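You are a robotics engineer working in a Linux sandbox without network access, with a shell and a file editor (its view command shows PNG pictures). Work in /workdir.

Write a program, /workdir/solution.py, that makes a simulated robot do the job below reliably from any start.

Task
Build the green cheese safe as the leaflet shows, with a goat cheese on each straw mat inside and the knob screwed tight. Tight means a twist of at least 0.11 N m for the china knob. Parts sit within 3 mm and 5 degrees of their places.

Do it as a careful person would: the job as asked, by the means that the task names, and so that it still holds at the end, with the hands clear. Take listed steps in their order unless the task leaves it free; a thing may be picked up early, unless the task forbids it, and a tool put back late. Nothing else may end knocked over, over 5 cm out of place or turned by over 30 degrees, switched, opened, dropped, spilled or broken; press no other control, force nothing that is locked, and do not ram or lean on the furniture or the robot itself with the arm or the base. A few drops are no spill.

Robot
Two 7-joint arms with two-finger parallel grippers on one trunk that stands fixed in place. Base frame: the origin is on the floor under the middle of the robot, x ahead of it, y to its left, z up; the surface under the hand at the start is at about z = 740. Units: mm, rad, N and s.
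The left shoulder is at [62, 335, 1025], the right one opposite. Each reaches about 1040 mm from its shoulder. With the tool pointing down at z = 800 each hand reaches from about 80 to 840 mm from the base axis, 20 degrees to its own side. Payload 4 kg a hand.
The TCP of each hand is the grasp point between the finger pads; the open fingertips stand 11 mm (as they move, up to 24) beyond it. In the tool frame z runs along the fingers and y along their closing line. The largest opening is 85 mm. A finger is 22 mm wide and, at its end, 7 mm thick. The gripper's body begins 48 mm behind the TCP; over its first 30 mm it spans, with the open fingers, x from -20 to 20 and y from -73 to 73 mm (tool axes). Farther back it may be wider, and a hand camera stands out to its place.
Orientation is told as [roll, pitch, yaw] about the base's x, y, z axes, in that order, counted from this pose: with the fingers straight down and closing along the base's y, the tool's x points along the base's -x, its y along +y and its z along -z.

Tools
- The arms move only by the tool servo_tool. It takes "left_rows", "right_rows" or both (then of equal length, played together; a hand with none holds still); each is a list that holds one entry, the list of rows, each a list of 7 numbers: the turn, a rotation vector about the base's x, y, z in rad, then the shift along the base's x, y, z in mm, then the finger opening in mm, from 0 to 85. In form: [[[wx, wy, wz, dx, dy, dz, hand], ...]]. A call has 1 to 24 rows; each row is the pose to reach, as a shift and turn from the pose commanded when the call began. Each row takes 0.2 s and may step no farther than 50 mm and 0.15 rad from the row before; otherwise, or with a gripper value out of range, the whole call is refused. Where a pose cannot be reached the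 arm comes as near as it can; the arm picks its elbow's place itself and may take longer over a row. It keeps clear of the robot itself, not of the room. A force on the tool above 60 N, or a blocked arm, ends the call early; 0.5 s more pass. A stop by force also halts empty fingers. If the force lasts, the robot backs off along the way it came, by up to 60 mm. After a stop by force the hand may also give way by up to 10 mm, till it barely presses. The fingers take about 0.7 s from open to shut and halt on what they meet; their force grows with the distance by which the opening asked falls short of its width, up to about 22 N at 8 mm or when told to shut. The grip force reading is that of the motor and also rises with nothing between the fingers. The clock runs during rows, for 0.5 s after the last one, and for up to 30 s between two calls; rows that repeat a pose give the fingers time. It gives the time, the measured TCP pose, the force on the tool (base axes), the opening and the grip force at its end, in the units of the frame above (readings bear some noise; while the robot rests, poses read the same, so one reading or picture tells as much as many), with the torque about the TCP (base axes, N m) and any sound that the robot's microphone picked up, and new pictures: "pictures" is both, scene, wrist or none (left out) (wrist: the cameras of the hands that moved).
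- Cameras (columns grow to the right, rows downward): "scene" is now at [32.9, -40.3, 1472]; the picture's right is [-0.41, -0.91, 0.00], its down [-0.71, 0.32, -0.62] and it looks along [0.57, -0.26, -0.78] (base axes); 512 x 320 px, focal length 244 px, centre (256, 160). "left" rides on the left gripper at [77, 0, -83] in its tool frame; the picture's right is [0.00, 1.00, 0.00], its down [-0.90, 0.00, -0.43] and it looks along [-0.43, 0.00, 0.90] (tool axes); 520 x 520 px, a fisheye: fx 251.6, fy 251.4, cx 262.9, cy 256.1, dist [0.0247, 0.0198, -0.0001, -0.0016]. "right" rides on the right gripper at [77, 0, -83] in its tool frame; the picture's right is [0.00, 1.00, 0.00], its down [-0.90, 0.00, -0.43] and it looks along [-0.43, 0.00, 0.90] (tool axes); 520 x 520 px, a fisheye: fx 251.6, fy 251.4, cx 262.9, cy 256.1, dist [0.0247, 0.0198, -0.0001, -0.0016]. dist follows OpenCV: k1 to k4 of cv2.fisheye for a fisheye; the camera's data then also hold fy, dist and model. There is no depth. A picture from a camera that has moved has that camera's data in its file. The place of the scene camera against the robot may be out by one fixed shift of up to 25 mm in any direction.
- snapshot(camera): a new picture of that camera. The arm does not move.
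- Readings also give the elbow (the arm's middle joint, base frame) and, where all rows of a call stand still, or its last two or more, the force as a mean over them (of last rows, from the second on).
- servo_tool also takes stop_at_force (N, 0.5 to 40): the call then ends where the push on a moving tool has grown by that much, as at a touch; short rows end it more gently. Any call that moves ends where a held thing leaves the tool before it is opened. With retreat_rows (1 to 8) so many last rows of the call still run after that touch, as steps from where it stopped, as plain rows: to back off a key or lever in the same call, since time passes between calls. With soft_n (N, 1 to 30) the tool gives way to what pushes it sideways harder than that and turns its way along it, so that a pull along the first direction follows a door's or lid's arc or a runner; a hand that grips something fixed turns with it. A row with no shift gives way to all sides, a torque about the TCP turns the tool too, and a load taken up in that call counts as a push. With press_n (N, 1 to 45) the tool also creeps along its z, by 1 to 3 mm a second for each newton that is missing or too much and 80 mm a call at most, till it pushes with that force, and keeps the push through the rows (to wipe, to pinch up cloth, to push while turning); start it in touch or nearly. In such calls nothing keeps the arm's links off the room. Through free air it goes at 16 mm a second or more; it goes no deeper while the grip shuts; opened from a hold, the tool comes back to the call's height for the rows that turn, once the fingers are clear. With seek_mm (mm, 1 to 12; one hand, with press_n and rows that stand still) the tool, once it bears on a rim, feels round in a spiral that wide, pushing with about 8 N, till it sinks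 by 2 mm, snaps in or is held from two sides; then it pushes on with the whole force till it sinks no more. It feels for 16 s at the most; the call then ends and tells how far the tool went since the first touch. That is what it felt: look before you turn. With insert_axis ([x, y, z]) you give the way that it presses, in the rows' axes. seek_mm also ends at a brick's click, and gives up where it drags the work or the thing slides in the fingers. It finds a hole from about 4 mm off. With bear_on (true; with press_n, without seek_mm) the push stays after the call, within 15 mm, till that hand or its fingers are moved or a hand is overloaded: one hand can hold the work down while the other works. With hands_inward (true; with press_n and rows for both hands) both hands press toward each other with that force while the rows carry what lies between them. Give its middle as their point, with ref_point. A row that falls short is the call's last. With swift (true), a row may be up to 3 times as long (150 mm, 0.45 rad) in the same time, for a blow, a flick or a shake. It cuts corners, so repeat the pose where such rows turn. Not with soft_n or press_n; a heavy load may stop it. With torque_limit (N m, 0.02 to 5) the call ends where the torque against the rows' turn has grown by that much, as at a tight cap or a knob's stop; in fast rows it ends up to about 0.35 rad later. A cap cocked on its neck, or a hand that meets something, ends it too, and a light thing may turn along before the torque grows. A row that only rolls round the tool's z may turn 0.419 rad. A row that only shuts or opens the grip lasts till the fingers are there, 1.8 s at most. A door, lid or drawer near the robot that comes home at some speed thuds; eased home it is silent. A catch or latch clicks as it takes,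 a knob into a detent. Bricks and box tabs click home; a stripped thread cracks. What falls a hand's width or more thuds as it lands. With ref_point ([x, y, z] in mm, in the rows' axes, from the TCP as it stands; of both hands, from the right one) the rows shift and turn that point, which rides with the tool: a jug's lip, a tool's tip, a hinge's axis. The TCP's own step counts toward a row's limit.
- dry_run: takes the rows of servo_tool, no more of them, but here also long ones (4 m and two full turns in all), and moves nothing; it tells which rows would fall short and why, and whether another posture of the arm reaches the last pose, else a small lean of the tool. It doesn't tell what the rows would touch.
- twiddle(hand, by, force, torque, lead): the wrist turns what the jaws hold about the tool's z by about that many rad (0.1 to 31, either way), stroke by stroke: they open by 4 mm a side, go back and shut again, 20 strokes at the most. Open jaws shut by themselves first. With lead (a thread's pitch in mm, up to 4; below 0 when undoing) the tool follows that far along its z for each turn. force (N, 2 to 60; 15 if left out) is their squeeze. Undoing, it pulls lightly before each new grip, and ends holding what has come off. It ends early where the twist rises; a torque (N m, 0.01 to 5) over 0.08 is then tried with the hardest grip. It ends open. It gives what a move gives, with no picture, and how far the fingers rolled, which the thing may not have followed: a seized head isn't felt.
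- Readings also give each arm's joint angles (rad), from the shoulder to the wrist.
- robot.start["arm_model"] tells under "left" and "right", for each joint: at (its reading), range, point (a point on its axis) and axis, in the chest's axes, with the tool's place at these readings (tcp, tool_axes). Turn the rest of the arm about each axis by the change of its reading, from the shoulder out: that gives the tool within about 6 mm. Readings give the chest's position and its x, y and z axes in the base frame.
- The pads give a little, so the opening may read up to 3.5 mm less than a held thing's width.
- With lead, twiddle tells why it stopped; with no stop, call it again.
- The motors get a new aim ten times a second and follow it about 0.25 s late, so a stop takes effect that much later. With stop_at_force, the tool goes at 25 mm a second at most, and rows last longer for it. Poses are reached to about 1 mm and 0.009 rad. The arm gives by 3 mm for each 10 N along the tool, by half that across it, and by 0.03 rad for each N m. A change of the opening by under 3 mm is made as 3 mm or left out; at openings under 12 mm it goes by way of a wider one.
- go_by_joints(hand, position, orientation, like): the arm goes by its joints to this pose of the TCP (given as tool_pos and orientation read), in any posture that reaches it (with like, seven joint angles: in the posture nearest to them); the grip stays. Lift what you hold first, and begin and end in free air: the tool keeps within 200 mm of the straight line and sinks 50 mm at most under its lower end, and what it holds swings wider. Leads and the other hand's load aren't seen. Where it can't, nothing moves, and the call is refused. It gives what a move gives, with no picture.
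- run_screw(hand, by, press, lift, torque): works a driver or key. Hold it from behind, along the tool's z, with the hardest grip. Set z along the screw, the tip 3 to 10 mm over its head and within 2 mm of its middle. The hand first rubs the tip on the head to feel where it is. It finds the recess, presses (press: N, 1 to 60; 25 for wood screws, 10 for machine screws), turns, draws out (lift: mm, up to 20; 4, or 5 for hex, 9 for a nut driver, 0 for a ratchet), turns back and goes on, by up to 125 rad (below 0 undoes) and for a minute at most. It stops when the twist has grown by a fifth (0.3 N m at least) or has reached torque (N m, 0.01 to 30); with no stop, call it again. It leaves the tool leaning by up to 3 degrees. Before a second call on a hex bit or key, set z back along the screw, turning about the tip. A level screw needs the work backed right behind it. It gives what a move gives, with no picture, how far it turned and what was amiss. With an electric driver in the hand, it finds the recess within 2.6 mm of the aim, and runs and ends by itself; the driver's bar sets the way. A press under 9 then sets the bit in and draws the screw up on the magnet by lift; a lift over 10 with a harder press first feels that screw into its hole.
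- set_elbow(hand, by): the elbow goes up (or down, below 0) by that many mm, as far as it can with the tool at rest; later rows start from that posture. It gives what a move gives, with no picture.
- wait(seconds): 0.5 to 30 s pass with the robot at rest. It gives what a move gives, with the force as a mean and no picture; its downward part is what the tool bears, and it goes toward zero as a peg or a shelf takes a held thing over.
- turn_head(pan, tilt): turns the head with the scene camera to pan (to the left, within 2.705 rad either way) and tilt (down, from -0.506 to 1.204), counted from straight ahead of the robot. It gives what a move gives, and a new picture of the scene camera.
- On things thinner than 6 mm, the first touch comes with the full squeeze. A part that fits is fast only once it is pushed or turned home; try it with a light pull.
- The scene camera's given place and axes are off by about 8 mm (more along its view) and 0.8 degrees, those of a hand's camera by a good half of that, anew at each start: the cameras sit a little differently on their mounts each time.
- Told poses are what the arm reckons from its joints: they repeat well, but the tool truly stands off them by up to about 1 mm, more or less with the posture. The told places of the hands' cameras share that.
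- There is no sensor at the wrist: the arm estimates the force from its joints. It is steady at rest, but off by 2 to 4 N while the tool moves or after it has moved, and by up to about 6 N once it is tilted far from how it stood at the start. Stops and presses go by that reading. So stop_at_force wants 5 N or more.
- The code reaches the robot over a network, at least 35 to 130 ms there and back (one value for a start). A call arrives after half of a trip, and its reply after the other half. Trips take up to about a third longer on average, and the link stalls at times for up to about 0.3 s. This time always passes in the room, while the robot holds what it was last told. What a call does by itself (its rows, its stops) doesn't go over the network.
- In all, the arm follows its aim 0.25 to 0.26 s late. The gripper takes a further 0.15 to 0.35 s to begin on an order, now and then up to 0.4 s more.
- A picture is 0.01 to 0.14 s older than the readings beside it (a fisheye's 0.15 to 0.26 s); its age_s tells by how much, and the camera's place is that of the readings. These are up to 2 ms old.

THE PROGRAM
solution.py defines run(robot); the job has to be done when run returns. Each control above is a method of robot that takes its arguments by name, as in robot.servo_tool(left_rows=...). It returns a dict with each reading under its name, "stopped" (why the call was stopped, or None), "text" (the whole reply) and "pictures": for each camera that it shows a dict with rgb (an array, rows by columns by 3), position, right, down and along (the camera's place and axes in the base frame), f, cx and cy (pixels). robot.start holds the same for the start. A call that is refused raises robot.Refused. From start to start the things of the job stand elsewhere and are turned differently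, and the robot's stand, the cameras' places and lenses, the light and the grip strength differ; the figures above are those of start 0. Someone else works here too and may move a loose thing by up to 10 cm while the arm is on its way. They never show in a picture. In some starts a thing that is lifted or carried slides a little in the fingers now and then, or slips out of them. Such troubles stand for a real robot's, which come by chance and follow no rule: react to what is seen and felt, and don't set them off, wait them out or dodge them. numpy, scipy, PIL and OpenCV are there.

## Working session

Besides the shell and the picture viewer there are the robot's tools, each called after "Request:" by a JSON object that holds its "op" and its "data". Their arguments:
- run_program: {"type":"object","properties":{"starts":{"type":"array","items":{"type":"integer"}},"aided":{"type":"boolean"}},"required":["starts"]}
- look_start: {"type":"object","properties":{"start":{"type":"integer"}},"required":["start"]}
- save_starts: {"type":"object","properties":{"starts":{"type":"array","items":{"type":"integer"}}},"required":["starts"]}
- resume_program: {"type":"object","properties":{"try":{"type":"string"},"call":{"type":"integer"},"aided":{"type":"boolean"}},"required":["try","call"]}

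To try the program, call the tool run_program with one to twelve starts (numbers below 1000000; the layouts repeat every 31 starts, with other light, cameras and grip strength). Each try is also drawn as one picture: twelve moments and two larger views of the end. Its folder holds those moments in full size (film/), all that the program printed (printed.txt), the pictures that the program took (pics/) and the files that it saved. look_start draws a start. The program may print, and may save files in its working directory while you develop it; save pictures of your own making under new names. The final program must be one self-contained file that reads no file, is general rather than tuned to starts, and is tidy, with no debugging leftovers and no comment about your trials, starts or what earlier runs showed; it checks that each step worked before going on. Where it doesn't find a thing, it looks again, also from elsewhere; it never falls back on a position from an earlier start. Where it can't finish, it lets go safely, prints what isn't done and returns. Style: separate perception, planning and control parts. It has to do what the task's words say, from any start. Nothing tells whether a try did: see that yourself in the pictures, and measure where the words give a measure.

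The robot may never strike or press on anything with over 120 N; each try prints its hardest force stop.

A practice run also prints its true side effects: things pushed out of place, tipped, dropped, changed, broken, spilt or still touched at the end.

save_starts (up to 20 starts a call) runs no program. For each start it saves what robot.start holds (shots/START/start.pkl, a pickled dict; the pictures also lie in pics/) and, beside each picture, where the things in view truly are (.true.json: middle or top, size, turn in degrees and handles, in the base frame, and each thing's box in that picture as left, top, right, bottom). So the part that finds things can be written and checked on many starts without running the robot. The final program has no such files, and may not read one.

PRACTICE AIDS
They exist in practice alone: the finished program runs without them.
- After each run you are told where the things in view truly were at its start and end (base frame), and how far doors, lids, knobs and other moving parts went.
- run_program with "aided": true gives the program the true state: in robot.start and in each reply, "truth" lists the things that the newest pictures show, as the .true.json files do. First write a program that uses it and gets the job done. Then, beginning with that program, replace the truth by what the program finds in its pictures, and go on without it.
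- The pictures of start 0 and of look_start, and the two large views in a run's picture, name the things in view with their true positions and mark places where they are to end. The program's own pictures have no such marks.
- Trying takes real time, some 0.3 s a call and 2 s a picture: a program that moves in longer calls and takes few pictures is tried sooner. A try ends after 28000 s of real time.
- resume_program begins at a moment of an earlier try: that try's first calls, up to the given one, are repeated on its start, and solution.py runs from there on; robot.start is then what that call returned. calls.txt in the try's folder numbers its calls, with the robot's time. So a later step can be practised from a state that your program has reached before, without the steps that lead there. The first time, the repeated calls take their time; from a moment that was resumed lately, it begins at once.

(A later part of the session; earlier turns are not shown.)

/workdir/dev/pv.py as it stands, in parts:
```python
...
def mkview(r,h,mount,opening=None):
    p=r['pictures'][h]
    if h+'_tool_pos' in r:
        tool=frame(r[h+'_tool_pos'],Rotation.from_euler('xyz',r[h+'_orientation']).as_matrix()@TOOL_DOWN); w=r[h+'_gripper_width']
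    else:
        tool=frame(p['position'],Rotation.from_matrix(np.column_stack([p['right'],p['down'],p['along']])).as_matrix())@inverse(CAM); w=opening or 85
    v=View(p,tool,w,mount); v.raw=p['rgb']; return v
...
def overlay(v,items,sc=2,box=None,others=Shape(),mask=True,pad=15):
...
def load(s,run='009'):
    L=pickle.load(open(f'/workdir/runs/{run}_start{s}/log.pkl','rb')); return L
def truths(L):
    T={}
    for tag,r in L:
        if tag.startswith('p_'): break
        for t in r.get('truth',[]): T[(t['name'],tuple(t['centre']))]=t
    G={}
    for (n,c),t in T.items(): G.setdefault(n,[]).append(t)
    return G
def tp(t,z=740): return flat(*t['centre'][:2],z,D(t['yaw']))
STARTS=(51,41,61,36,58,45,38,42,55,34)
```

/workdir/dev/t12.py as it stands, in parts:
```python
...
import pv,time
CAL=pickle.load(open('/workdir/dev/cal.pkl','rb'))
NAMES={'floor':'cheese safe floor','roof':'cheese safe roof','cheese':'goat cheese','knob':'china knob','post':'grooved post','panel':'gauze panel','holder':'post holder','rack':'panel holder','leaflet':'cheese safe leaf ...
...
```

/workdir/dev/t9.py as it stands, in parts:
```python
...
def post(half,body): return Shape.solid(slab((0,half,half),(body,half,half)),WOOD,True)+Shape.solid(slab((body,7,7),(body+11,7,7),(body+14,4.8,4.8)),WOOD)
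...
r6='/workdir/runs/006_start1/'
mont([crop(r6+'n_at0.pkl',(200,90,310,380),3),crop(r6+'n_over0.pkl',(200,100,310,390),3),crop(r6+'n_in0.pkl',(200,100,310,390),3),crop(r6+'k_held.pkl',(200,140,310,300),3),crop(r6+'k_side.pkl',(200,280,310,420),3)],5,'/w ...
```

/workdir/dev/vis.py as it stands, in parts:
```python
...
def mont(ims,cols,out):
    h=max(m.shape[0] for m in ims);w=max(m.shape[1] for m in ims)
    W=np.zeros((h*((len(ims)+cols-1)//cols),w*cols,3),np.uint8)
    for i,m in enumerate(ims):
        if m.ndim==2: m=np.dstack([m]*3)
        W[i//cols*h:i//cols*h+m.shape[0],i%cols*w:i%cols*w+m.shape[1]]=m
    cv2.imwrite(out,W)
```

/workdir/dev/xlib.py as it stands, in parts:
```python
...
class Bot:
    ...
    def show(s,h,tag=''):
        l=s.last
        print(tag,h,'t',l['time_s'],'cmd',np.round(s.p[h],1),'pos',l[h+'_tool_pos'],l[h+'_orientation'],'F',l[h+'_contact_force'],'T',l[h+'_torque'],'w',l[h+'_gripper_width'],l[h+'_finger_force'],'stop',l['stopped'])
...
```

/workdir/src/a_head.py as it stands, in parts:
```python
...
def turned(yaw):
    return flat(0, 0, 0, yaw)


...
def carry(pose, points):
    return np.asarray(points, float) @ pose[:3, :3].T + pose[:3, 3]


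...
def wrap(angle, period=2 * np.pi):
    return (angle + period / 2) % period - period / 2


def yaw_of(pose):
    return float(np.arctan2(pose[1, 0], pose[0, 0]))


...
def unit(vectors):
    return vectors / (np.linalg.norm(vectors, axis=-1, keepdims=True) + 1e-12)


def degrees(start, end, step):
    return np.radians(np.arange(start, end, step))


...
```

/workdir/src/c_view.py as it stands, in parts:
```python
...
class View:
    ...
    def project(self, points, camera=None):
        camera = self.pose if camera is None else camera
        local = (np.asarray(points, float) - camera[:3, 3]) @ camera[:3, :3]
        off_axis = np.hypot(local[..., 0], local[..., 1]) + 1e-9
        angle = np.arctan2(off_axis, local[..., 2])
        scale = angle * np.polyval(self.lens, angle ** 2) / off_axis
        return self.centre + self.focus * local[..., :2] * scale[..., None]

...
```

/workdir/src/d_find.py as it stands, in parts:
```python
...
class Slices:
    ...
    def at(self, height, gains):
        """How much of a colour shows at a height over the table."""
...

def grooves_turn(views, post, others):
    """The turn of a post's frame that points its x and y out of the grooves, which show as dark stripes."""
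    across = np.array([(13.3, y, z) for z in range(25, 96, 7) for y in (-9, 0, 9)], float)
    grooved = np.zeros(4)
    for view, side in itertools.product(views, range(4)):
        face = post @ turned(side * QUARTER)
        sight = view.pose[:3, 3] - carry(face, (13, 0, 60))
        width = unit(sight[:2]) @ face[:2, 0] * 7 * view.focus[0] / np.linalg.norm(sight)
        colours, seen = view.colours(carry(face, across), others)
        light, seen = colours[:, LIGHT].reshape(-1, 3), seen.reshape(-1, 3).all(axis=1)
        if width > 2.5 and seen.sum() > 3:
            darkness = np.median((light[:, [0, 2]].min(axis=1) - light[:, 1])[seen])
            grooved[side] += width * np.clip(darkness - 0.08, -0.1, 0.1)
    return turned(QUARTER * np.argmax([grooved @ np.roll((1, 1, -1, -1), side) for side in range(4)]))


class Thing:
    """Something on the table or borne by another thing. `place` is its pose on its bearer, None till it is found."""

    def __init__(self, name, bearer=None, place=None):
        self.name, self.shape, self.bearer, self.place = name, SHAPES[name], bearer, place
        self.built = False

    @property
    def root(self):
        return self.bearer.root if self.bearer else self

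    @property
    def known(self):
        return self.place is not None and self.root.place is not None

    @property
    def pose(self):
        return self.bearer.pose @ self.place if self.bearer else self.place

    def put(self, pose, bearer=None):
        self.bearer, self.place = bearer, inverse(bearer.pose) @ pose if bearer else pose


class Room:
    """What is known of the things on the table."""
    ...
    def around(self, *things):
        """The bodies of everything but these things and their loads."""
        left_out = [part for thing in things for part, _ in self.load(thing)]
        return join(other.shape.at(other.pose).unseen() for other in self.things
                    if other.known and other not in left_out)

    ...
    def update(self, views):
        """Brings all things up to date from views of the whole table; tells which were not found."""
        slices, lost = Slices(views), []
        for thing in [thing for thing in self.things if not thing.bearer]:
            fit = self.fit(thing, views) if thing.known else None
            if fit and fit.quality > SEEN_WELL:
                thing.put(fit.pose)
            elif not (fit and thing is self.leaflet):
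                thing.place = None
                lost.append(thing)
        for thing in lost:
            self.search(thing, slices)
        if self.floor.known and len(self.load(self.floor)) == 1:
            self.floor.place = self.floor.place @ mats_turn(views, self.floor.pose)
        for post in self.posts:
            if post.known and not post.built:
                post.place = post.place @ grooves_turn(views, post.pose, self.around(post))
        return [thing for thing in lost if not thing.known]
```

```bash
cd /workdir/dev; cat > t13.py <<'E'
from pv import *
CAL=pickle.load(open('/workdir/dev/cal.pkl','rb'))
ims=[]
for s,tag in ((61,'p_above'),(61,'p_lift'),(61,'p_over'),(38,'p_above'),(58,'P1'),(58,'P2')):
    Ld=dict(load(s)); r=Ld[tag]; im=r['pictures']['right']['rgb'][::-1,::-1,::-1].copy(); cv2.putText(im,f'{s} {tag}',(5,20),0,.6,(0,0,255),2); ims.append(im)
mont(ims,3,'/workdir/v/a.png')
E
python3 t13.py
```

```text
(no output)
```

View /workdir/v/a.png

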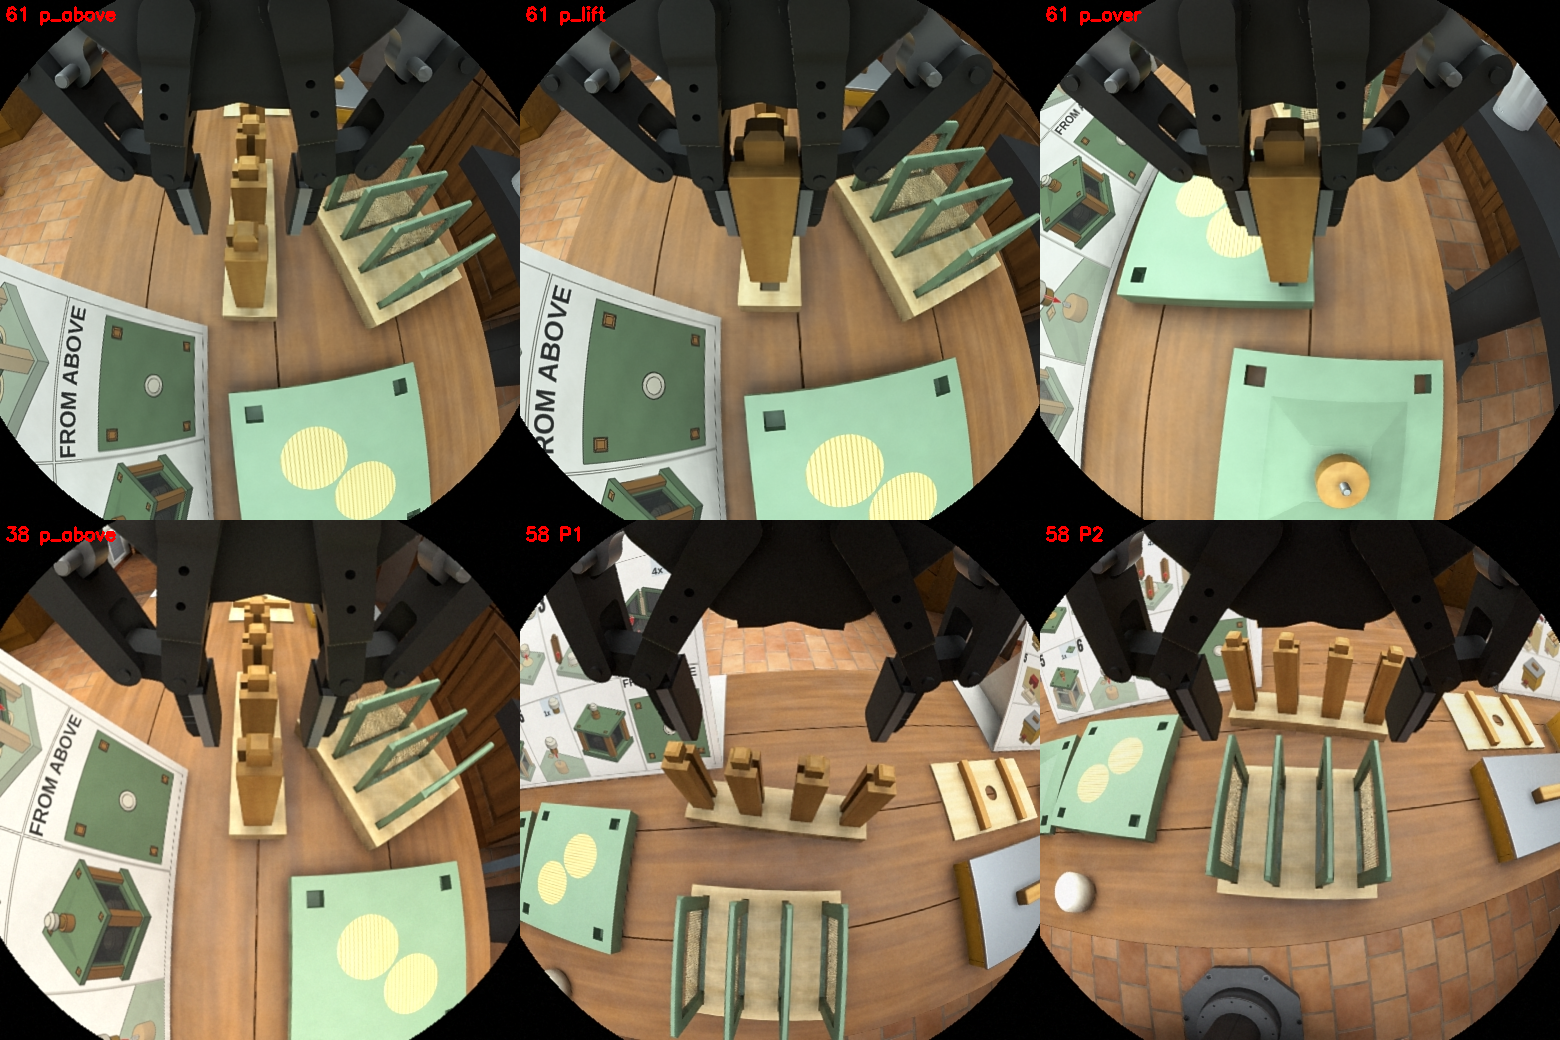

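```bash
cd /workdir/dev; cat > t14.py <<'E'
from pv import *
CAL=pickle.load(open('/workdir/dev/cal.pkl','rb'))
ims=[]
for s in (41,58,38,42):
    L=load(s); G=truths(L); Ld=dict(L)
    V=[mkview(Ld[t],h,CAL[s,h]) for t in 'ACB' for h in ('left','right')]
    R=Room(); R.update(V)
    for t in ('A','C','B','P1','P2','P3'):
        v=mkview(Ld[t],'right',CAL[s,'right'])
        im=overlay(v,[(p.shape,p.pose) for p in R.posts[:0]],sc=3,mask=False)
        P=v.project(np.vstack([carry(p.pose,[(0,0,0),(0,0,114)]) for p in R.posts])); c=(P.min(0)+P.max(0))/2
        c=np.clip(c,70,450); x,y=((520-c)*3).astype(int)
        im=im[y-170:y+170,x-200:x+200].copy(); cv2.putText(im,f'{s} {t}',(5,20),0,.6,(0,0,255),2); ims.append(im)
mont(ims,6,'/workdir/v/a.png')
E
python3 t14.py
```

```text
(no output)
```

View /workdir/v/a.png

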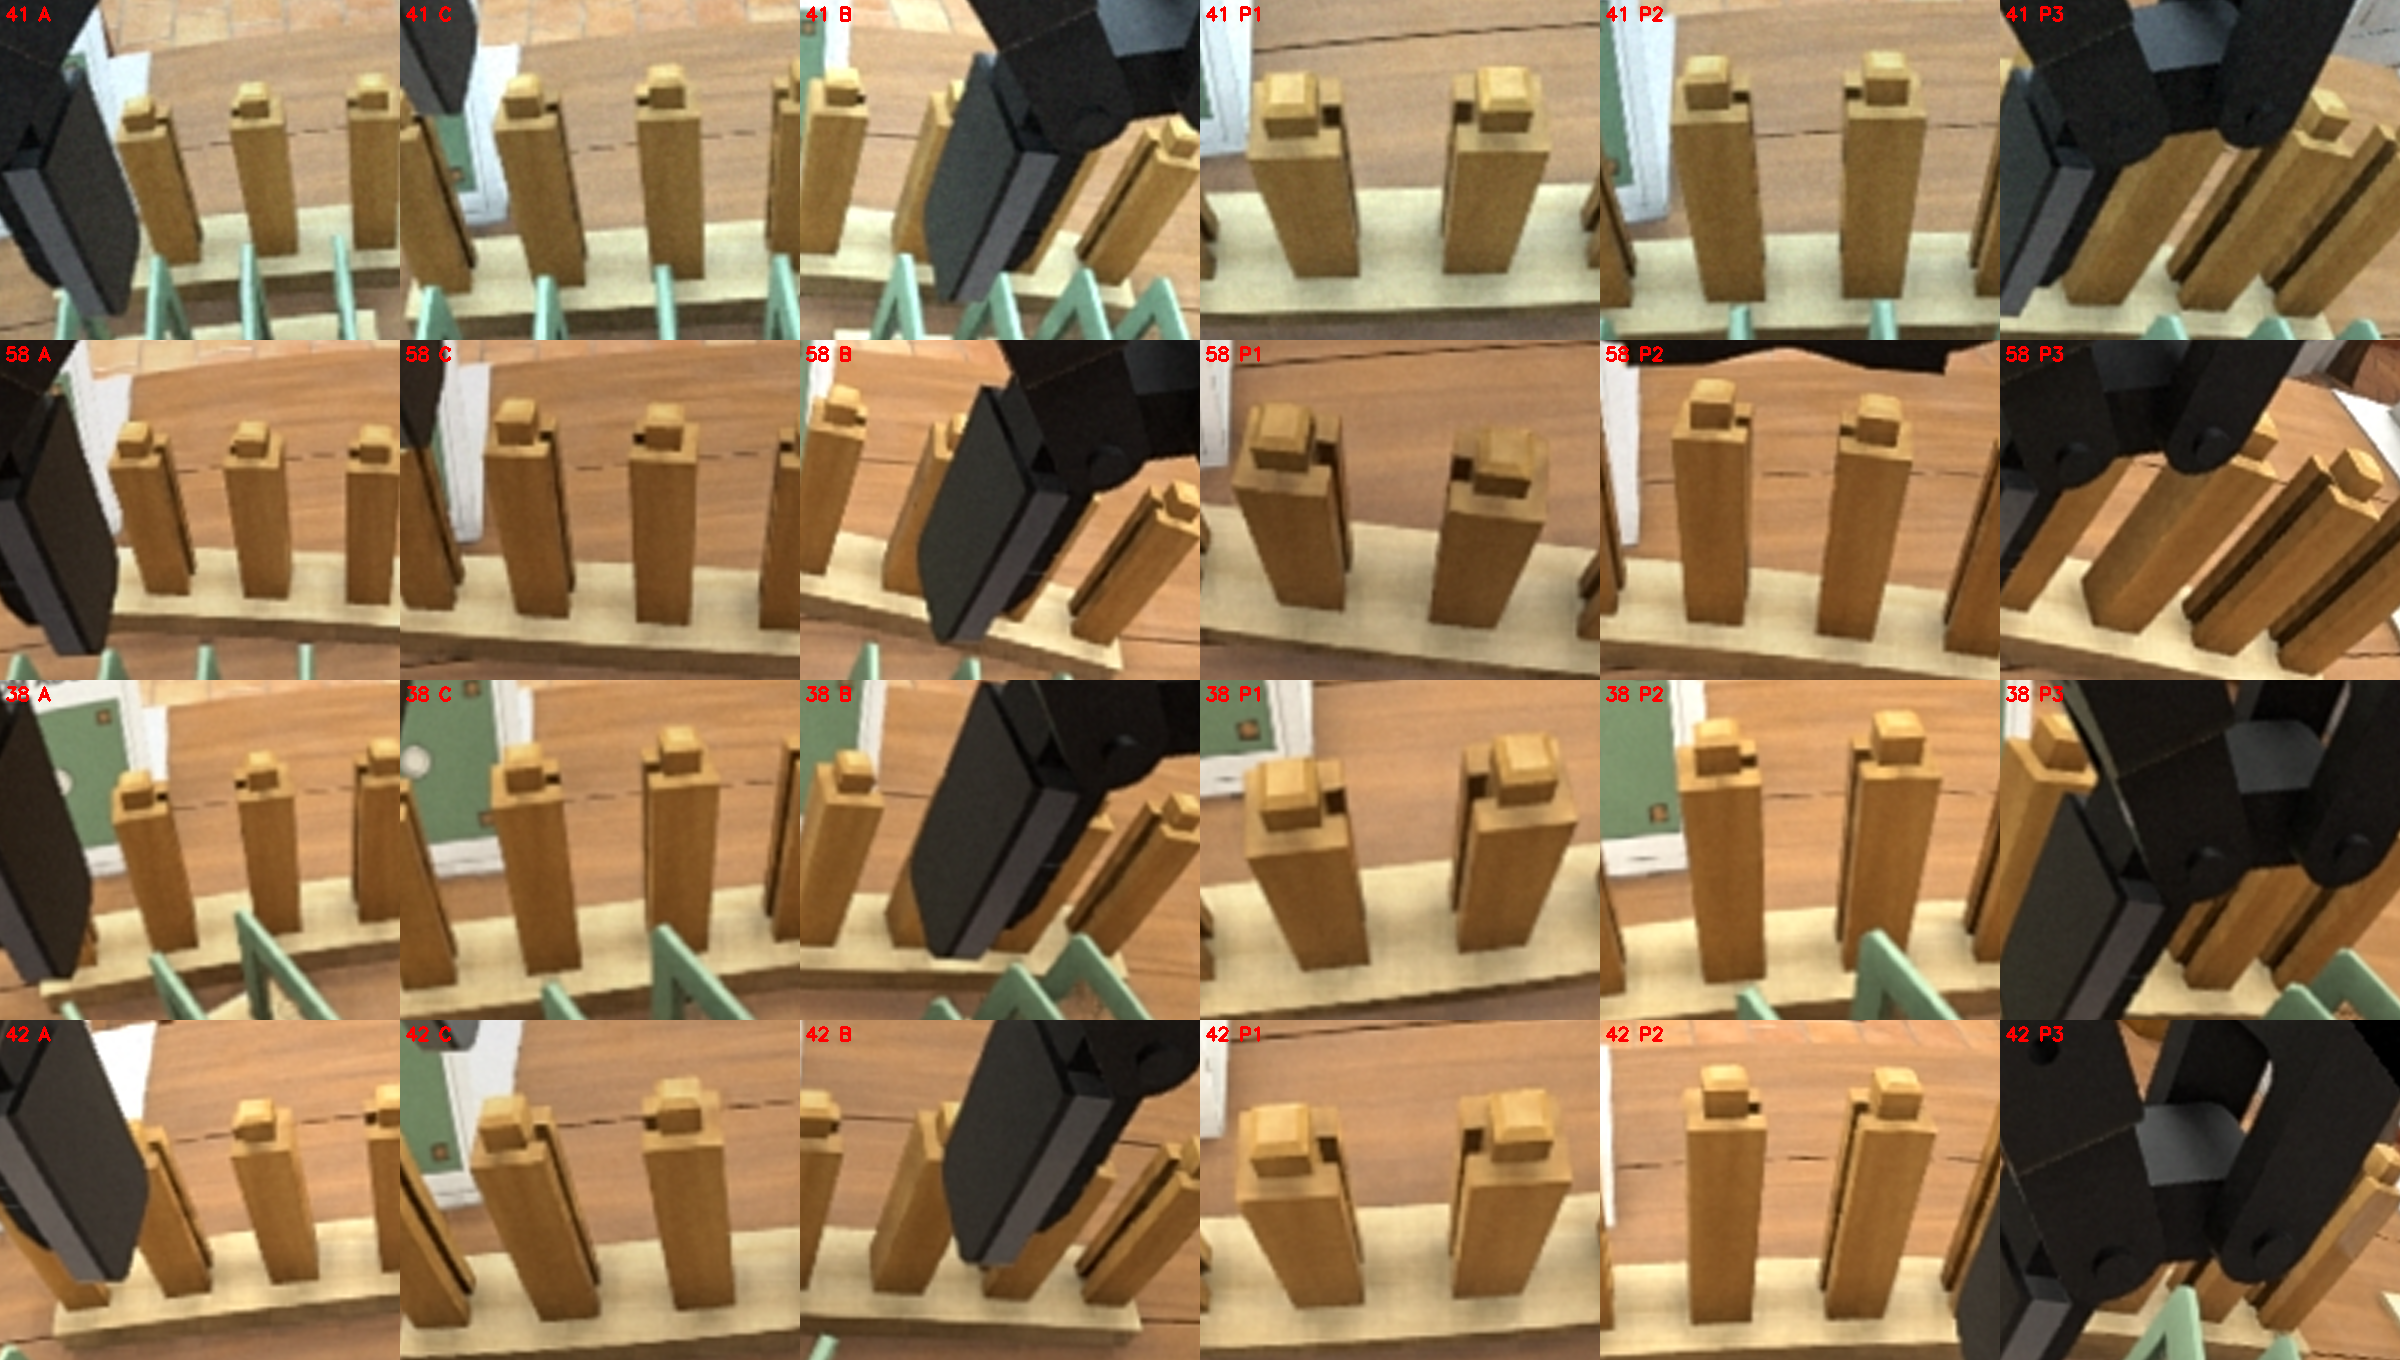

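```bash
cd /workdir; python3 - <<'E'
p='src/d_find.py'; s=open(p).read()
a=s.index('def grooves_turn'); b=s.index('class Thing')
s=s[:a]+'''GROOVE_PROBES = [np.array([(x, y, z) for x, z in line for y in (-8.5, 0, 8.5)], float) for line in (
    [(13.3, z) for z in range(25, 96, 10)], [(x, POST_BODY + 0.3) for x in (9, 10, 11)])]


def grooves_seen(view, post, others):
    """How surely each side of a post is grooved (above 0) or plain: a groove is a dark stripe and a dark notch."""
    grooved = np.zeros(4)
    fit = Fit([view], POST, post, (3, 3, 3, 0.01, 0.01, 0), others, reaches=(4, 3, 2))
    if fit.support < 10:
        return grooved
    others = others + POST.at(fit.pose)
    for side, probes in itertools.product(range(4), GROOVE_PROBES):
        points = carry(fit.pose @ turned(side * QUARTER), probes)
        colours, seen = view.colours(points, others)
        light, seen = colours[:, LIGHT].reshape(-1, 3), seen.reshape(-1, 3).all(axis=1)
        left, middle, *_, last = view.project(points[[0, 1, -2]])
        (a, b), (c, d) = middle - left, unit(last - middle)
        width = abs(a * d - b * c)
        if width > 2.5 and seen.mean() > 0.4:
            darkness = np.median((light[:, [0, 2]].min(axis=1) - light[:, 1])[seen])
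            grooved[side] += width * np.clip(darkness - 0.08, -0.08, 0.15)
    return grooved


def grooves_turn(views, post, others):
    """The turn of a post's frame that points its x and y out of the grooves, and how clearly they show."""
    grooved = sum(grooves_seen(view, post, others) for view in views)
    merits = [grooved @ np.roll((1, 1, -1, -1), side) for side in range(4)]
    return turned(QUARTER * np.argmax(merits)), np.diff(np.sort(merits))[-1]


'''+s[b:]
s=s.replace("post.place = post.place @ grooves_turn(views, post.pose, self.around(post))","post.place = post.place @ grooves_turn(views, post.pose, self.around(post))[0]")
open(p,'w').write(s)
E
cd dev; cat > t15.py <<'E'
from pv import *
import time
CAL=pickle.load(open('/workdir/dev/cal.pkl','rb'))
for s in STARTS:
    L=load(s); G=truths(L); Ld=dict(L)
    V=[mkview(Ld[t],h,CAL[s,h] if (s,h)!=(45,'right') else np.zeros(6)) for t in 'ACB' for h in ('left','right')]
    R=Room(); R.update(V)
    if not R.holder.known: print(s,'no holder'); continue
    t0=time.time()
    for p in R.posts:
        u=min(G['grooved post'],key=lambda u:np.linalg.norm(p.pose[:2,3]-u['centre'][:2]))
        T=tp(u,760); T[:2,3]=p.pose[:2,3]; out=''
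        for t in ('A','C','B','P1','P2','p_above'):
            if t in Ld: out+=' %s%s'%(t,grooves_seen(mkview(Ld[t],'right',CAL[s,'right']),p.pose,R.around(p)).round(1))
        print(s,'%4.0f'%wrap(np.degrees(yaw_of(p.pose))-u['yaw'],360),'%.1f'%grooves_turn(V,p.pose,R.around(p))[1],out)
E
python3 t15.py
```

```text
51   -0 1.9  A[ 0.   0.5  0.  -0.3] C[ 0.   0.6 -0.7  0. ] B[ 0.   0.5 -0.3  0. ] P1[0.  1.9 0.5 0. ] P2[0.  0.8 0.3 0. ] p_above[0. 0. 0. 0.]
51   -0 2.2  A[ 0.   0.5 -0.4 -0.3] C[ 0.   0.6 -0.7 -0.3] B[0. 0. 0. 0.] P1[0.  1.3 0.7 0.1] P2[ 0.   0.8 -0.8 -0.2] p_above[0. 0. 0. 0.]
51   -0 0.8  A[ 0.5  0.  -0.3 -0.1] C[ 0.6  0.  -0.3 -0.1] B[0. 0. 0. 0.] P1[ 1.4  0.  -0.5  1.2] P2[ 0.9  0.  -0.4  1. ] p_above[0. 0. 0. 0.]
51   -0 0.3  A[0.5 0.  0.  0. ] C[ 0.6  0.   0.  -0.2] B[ 0.   0.  -0.1  0.2] P1[2. 0. 0. 0.] P2[0.4 0.  0.  0. ] p_above[ 0.   0.   1.  -0.2]
41   -1 1.6  A[ 0.   0.5 -0.5 -0.3] C[ 0.   0.6 -0.   0. ] B[ 0.   0.4 -0.3  0. ] P1[0.  1.8 0.9 0. ] P2[0.  0.7 0.  0. ] p_above[0. 0. 0. 0.]
41   -1 0.6  A[ 0.   0.5  0.1 -0.2] C[ 0.   0.6 -0.2 -0.2] B[0. 0. 0. 0.] P1[ 0.   1.3  0.9 -0.6] P2[ 0.   0.8 -0.2 -0.3] p_above[0. 0. 0. 0.]
41   -1 0.4  A[0.5 0.  0.  0. ] C[0.6 0.  0.  0.2] B[ 0.   0.  -0.3  0. ] P1[ 1.3  0.  -0.4  0.4] P2[ 0.8  0.  -0.2  0.5] p_above[ 0.   0.  -0.5 -0.3]
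41  -91 0.7  A[0. 0. 0. 0.] C[0.4 0.  0.  0. ] B[ 0.1  0.6  0.  -0.3] P1[0.6 1.9 0.  0. ] P2[0. 0. 0. 0.] p_above[0.7 0.  0.  0.5]
61   -0 1.4  A[ 0.   0.6 -0.4 -0.4] C[ 0.   0.8 -0.2 -0.2] B[ 0.   1.1 -0.1  0. ] P1[0.  2.  0.5 0. ] P2[0. 0. 0. 0.] p_above[0. 0. 0. 0.]
61   90 0.5  A[ 0.   0.5 -0.3  0. ] C[ 0.8 -0.1 -0.3  0. ] B[0. 0. 0. 0.] P1[ 1.4  0.7 -0.4  0. ] P2[0.6 0.3 0.  0. ] p_above[1.5 0.2 0.  0.8]
61   -0 0.5  A[0. 0. 0. 0.] C[1.2 0.  0.  0.8] B[ 0.7  0.  -0.4 -0.7] P1[ 1.4  0.  -0.2  0.9] P2[ 0.7  0.  -0.3  0.5] p_above[ 0.   1.1  0.5 -0. ]
61  -90 0.8  A[0.4 0.  0.  0. ] C[0.1 1.3 0.  0. ] B[-0.   0.7  0.  -0.4] P1[0.9 2.  0.  0. ] P2[0.7 0.7 0.  0. ] p_above[0.5 0.  1.7 0.4]
36   90 1.9  A[ 0.   0.5 -0.1  0. ] C[1.  0.6 0.2 0. ] B[0. 0. 0. 0.] P1[2.1 0.4 0.  0. ] P2[ 0.7 -0.6  0.   0. ] p_above[1.5 0.2 0.  0. ]
36   -0 1.1  A[0. 0. 0. 0.] C[ 0.   0.  -0.3 -0.5] B[ 0.   0.8 -0.5  0. ] P1[ 0.   1.4  0.4 -0.2] P2[ 0.   0.7 -0.9 -0.2] p_above[0.  2.8 0.4 0. ]
36  -90 1.7  A[0.2 0.  0.  0. ] C[0.4 1.5 0.  0. ] B[ 0.2  0.8  0.  -0.4] P1[ 0.9  1.5  0.  -0.5] P2[0.2 0.8 0.  0. ] p_above[-1.3  0.   0.  -0.4]
36   -0 0.6  A[ 1.2  0.   0.  -0.2] C[1.6 0.  0.  0.2] B[ 0.8  0.   0.3 -0. ] P1[2.2 0.  0.  0.8] P2[0. 0. 0. 0.] p_above[ 2.   0.  -0.7  1.8]
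58    1 2.0  A[ 0.   0.6  0.  -0.3] C[ 0.   0.6 -0.5 -0.4] B[ 0.   0.4 -0.3  0. ] P1[0.  1.9 0.1 0. ] P2[0.  0.6 0.  0. ]
58    1 0.8  A[ 0.   0.5  0.3 -0.3] C[ 0.   0.6 -0.5 -0.3] B[0. 0. 0. 0.] P1[ 0.   1.4  0.5 -0.1] P2[ 0.   0.6 -1.2 -0.3]
58    1 0.9  A[0.6 0.  0.  0.4] C[ 0.7  0.   0.  -0.8] B[ 0.   0.  -0.1  0. ] P1[ 1.4  0.  -0.6  1. ] P2[ 0.7  0.  -0.3 -0.1]
58    1 1.3  A[0. 0. 0. 0.] C[ 0.3  0.   0.  -0.1] B[ 0.6  0.  -0.3 -0.4] P1[2.  0.  0.  0.3] P2[0.6 0.  0.  0.5]
45 no holder
38    1 2.2  A[ 0.   0.5 -0.2  0. ] C[ 0.   0.6 -0.4  0. ] B[ 0.   0.5 -0.4  0. ] P1[0.  2.1 0.9 0. ] P2[ 0.   1.2 -0.2  0. ] p_above[ 0.5  1.3 -0.2  0. ]
38   91 0.4  A[ 0.5  0.5 -0.3  0. ] C[ 0.7 -0.3  0.   0. ] B[0. 0. 0. 0.] P1[1.4 0.4 0.7 0. ] P2[0.7 0.2 0.  0. ] p_above[1.6 0.1 0.  0.8]
38  -89 0.2  A[-0.2  0.6  0.  -0.1] C[ 0.3  0.7  0.  -0.3] B[0. 0. 0. 0.] P1[ 0.6  1.5  0.  -0.5] P2[ 1.   0.8  0.  -0.1] p_above[-0.3  0.   1.2  0.9]
38    1 2.3  A[0. 0. 0. 0.] C[ 0.7  0.   0.  -0.4] B[ 0.   0.  -0.2 -0.4] P1[2.1 0.  0.  0.2] P2[0.8 0.  0.  0.4] p_above[ 0.   1.8  0.7 -0.8]
42   -0 0.2  A[ 0.   0.7 -0.3 -0.2] C[ 0.   0.9  0.2 -0.5] B[ 0.   1.3 -0.1  0. ] P1[0.  2.1 1.  0. ] P2[0. 0. 0. 0.]
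42   90 1.1  A[ 0.7  0.5 -0.3  0. ] C[ 0.9 -0.   0.1  0. ] B[0. 0. 0. 0.] P1[ 1.5  1.1 -0.4  0. ] P2[ 0.7 -0.   0.   0. ]
42  -90 0.3  A[0. 0. 0. 0.] C[0.4 0.9 0.  0. ] B[ 0.   0.   0.  -0.3] P1[ 1.4  1.5  0.  -0.7] P2[ 0.3  0.7  0.  -0.2]
42  -90 1.3  A[0. 0. 0. 0.] C[0.4 1.4 0.  0. ] B[ 0.6  0.8  0.  -0.4] P1[0.7 2.2 0.  0. ] P2[ 0.2  0.7  0.  -0.4]
55    0 1.8  A[ 0.   0.6 -0.5 -0.3] C[ 0.   0.7 -0.2  0. ] B[ 0.   1.1 -0.2  0. ] P1[0.  2.1 0.5 0. ] P2[ 0.   0.6 -0.1  0. ]
55    0 2.4  A[ 0.   0.6 -0.8 -0.3] C[ 0.   0.7 -0.4 -0.2] B[0. 0. 0. 0.] P1[0.  1.4 0.4 0.6] P2[ 0.   0.6  0.7 -0.3]
55  -90 0.4  A[-0.1  0.6  0.   0. ] C[ 0.5  0.8  0.  -0.2] B[0. 0. 0. 0.] P1[ 1.3  1.5  0.  -0.2] P2[ 0.6  0.6  0.  -0.3]
55  -90 2.7  A[0. 0. 0. 0.] C[0.7 1.1 0.  0. ] B[ 0.6  0.   0.  -0.4] P1[0.8 2.1 0.  0. ] P2[0.  0.6 0.  0. ]
34   -0 0.2  A[ 0.   0.8 -0.4 -0.4] C[0.  1.1 0.3 0. ] B[0.  1.6 0.  0. ] P1[0.  2.1 0.9 0. ] P2[0. 0. 0. 0.]
34   90 1.0  A[ 0.8  0.  -0.2  0. ] C[1.2 0.4 0.1 0. ] B[0.7 0.1 0.  0. ] P1[1.8 1.1 0.9 0. ] P2[ 1.1 -0.   0.   0. ]
34   -0 0.7  A[ 0.   0.   0.  -0.2] C[1.6 0.  0.  0.8] B[ 0.   0.  -0.6 -0.7] P1[ 1.5  0.  -0.3  1.4] P2[ 0.   0.  -0.3 -0.4]
34  -90 0.4  A[-0.1  1.3  0.   0. ] C[0.  1.9 0.  0. ] B[ 0.   1.   0.  -0.4] P1[1.  2.2 0.  0. ] P2[-0.9  0.7  0.  -0.3]
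```

```bash
cd /workdir/dev; cat > t16.py <<'E'
from pv import *
CAL=pickle.load(open('/workdir/dev/cal.pkl','rb'))
ims=[]
for s in (61,38,34):
    L=load(s); G=truths(L); Ld=dict(L)
    V=[mkview(Ld[t],h,CAL[s,h]) for t in 'ACB' for h in ('left','right')]
    R=Room(); R.update(V)
    for t in ('C','P1'):
        v=mkview(Ld[t],'right',CAL[s,'right'])
        for p in R.posts:
            o=R.around(p); f=Fit([v],POST,p.pose,(3,3,3,.01,.01,0),o,reaches=(4,3,2)); sc=8
            im=overlay(v,[(POST,f.pose)],sc=sc,mask=False,others=o)
            for side in range(4):
                for pr in GROOVE_PROBES:
                    pts=carry(f.pose@turned(side*QUARTER),pr); col,seen=v.colours(pts,o+POST.at(f.pose))
                    for q in v.project(pts)[seen]: cv2.circle(im,tuple(((519.5-q)*sc).astype(int)),2,(0,255,0),-1)
            x,y=((520-np.clip(v.project(carry(p.pose,(0,0,85))),35,485))*sc).astype(int)
            im=im[y-220:y+220,x-140:x+140].copy(); cv2.putText(im,f'{s} {t} {f.quality:.2f} {f.change[:3].round(1)}',(5,20),0,.45,(0,0,255),1); ims.append(im)
mont(ims,8,'/workdir/v/a.png')
E
python3 t16.py
```

```text
(no output)
```

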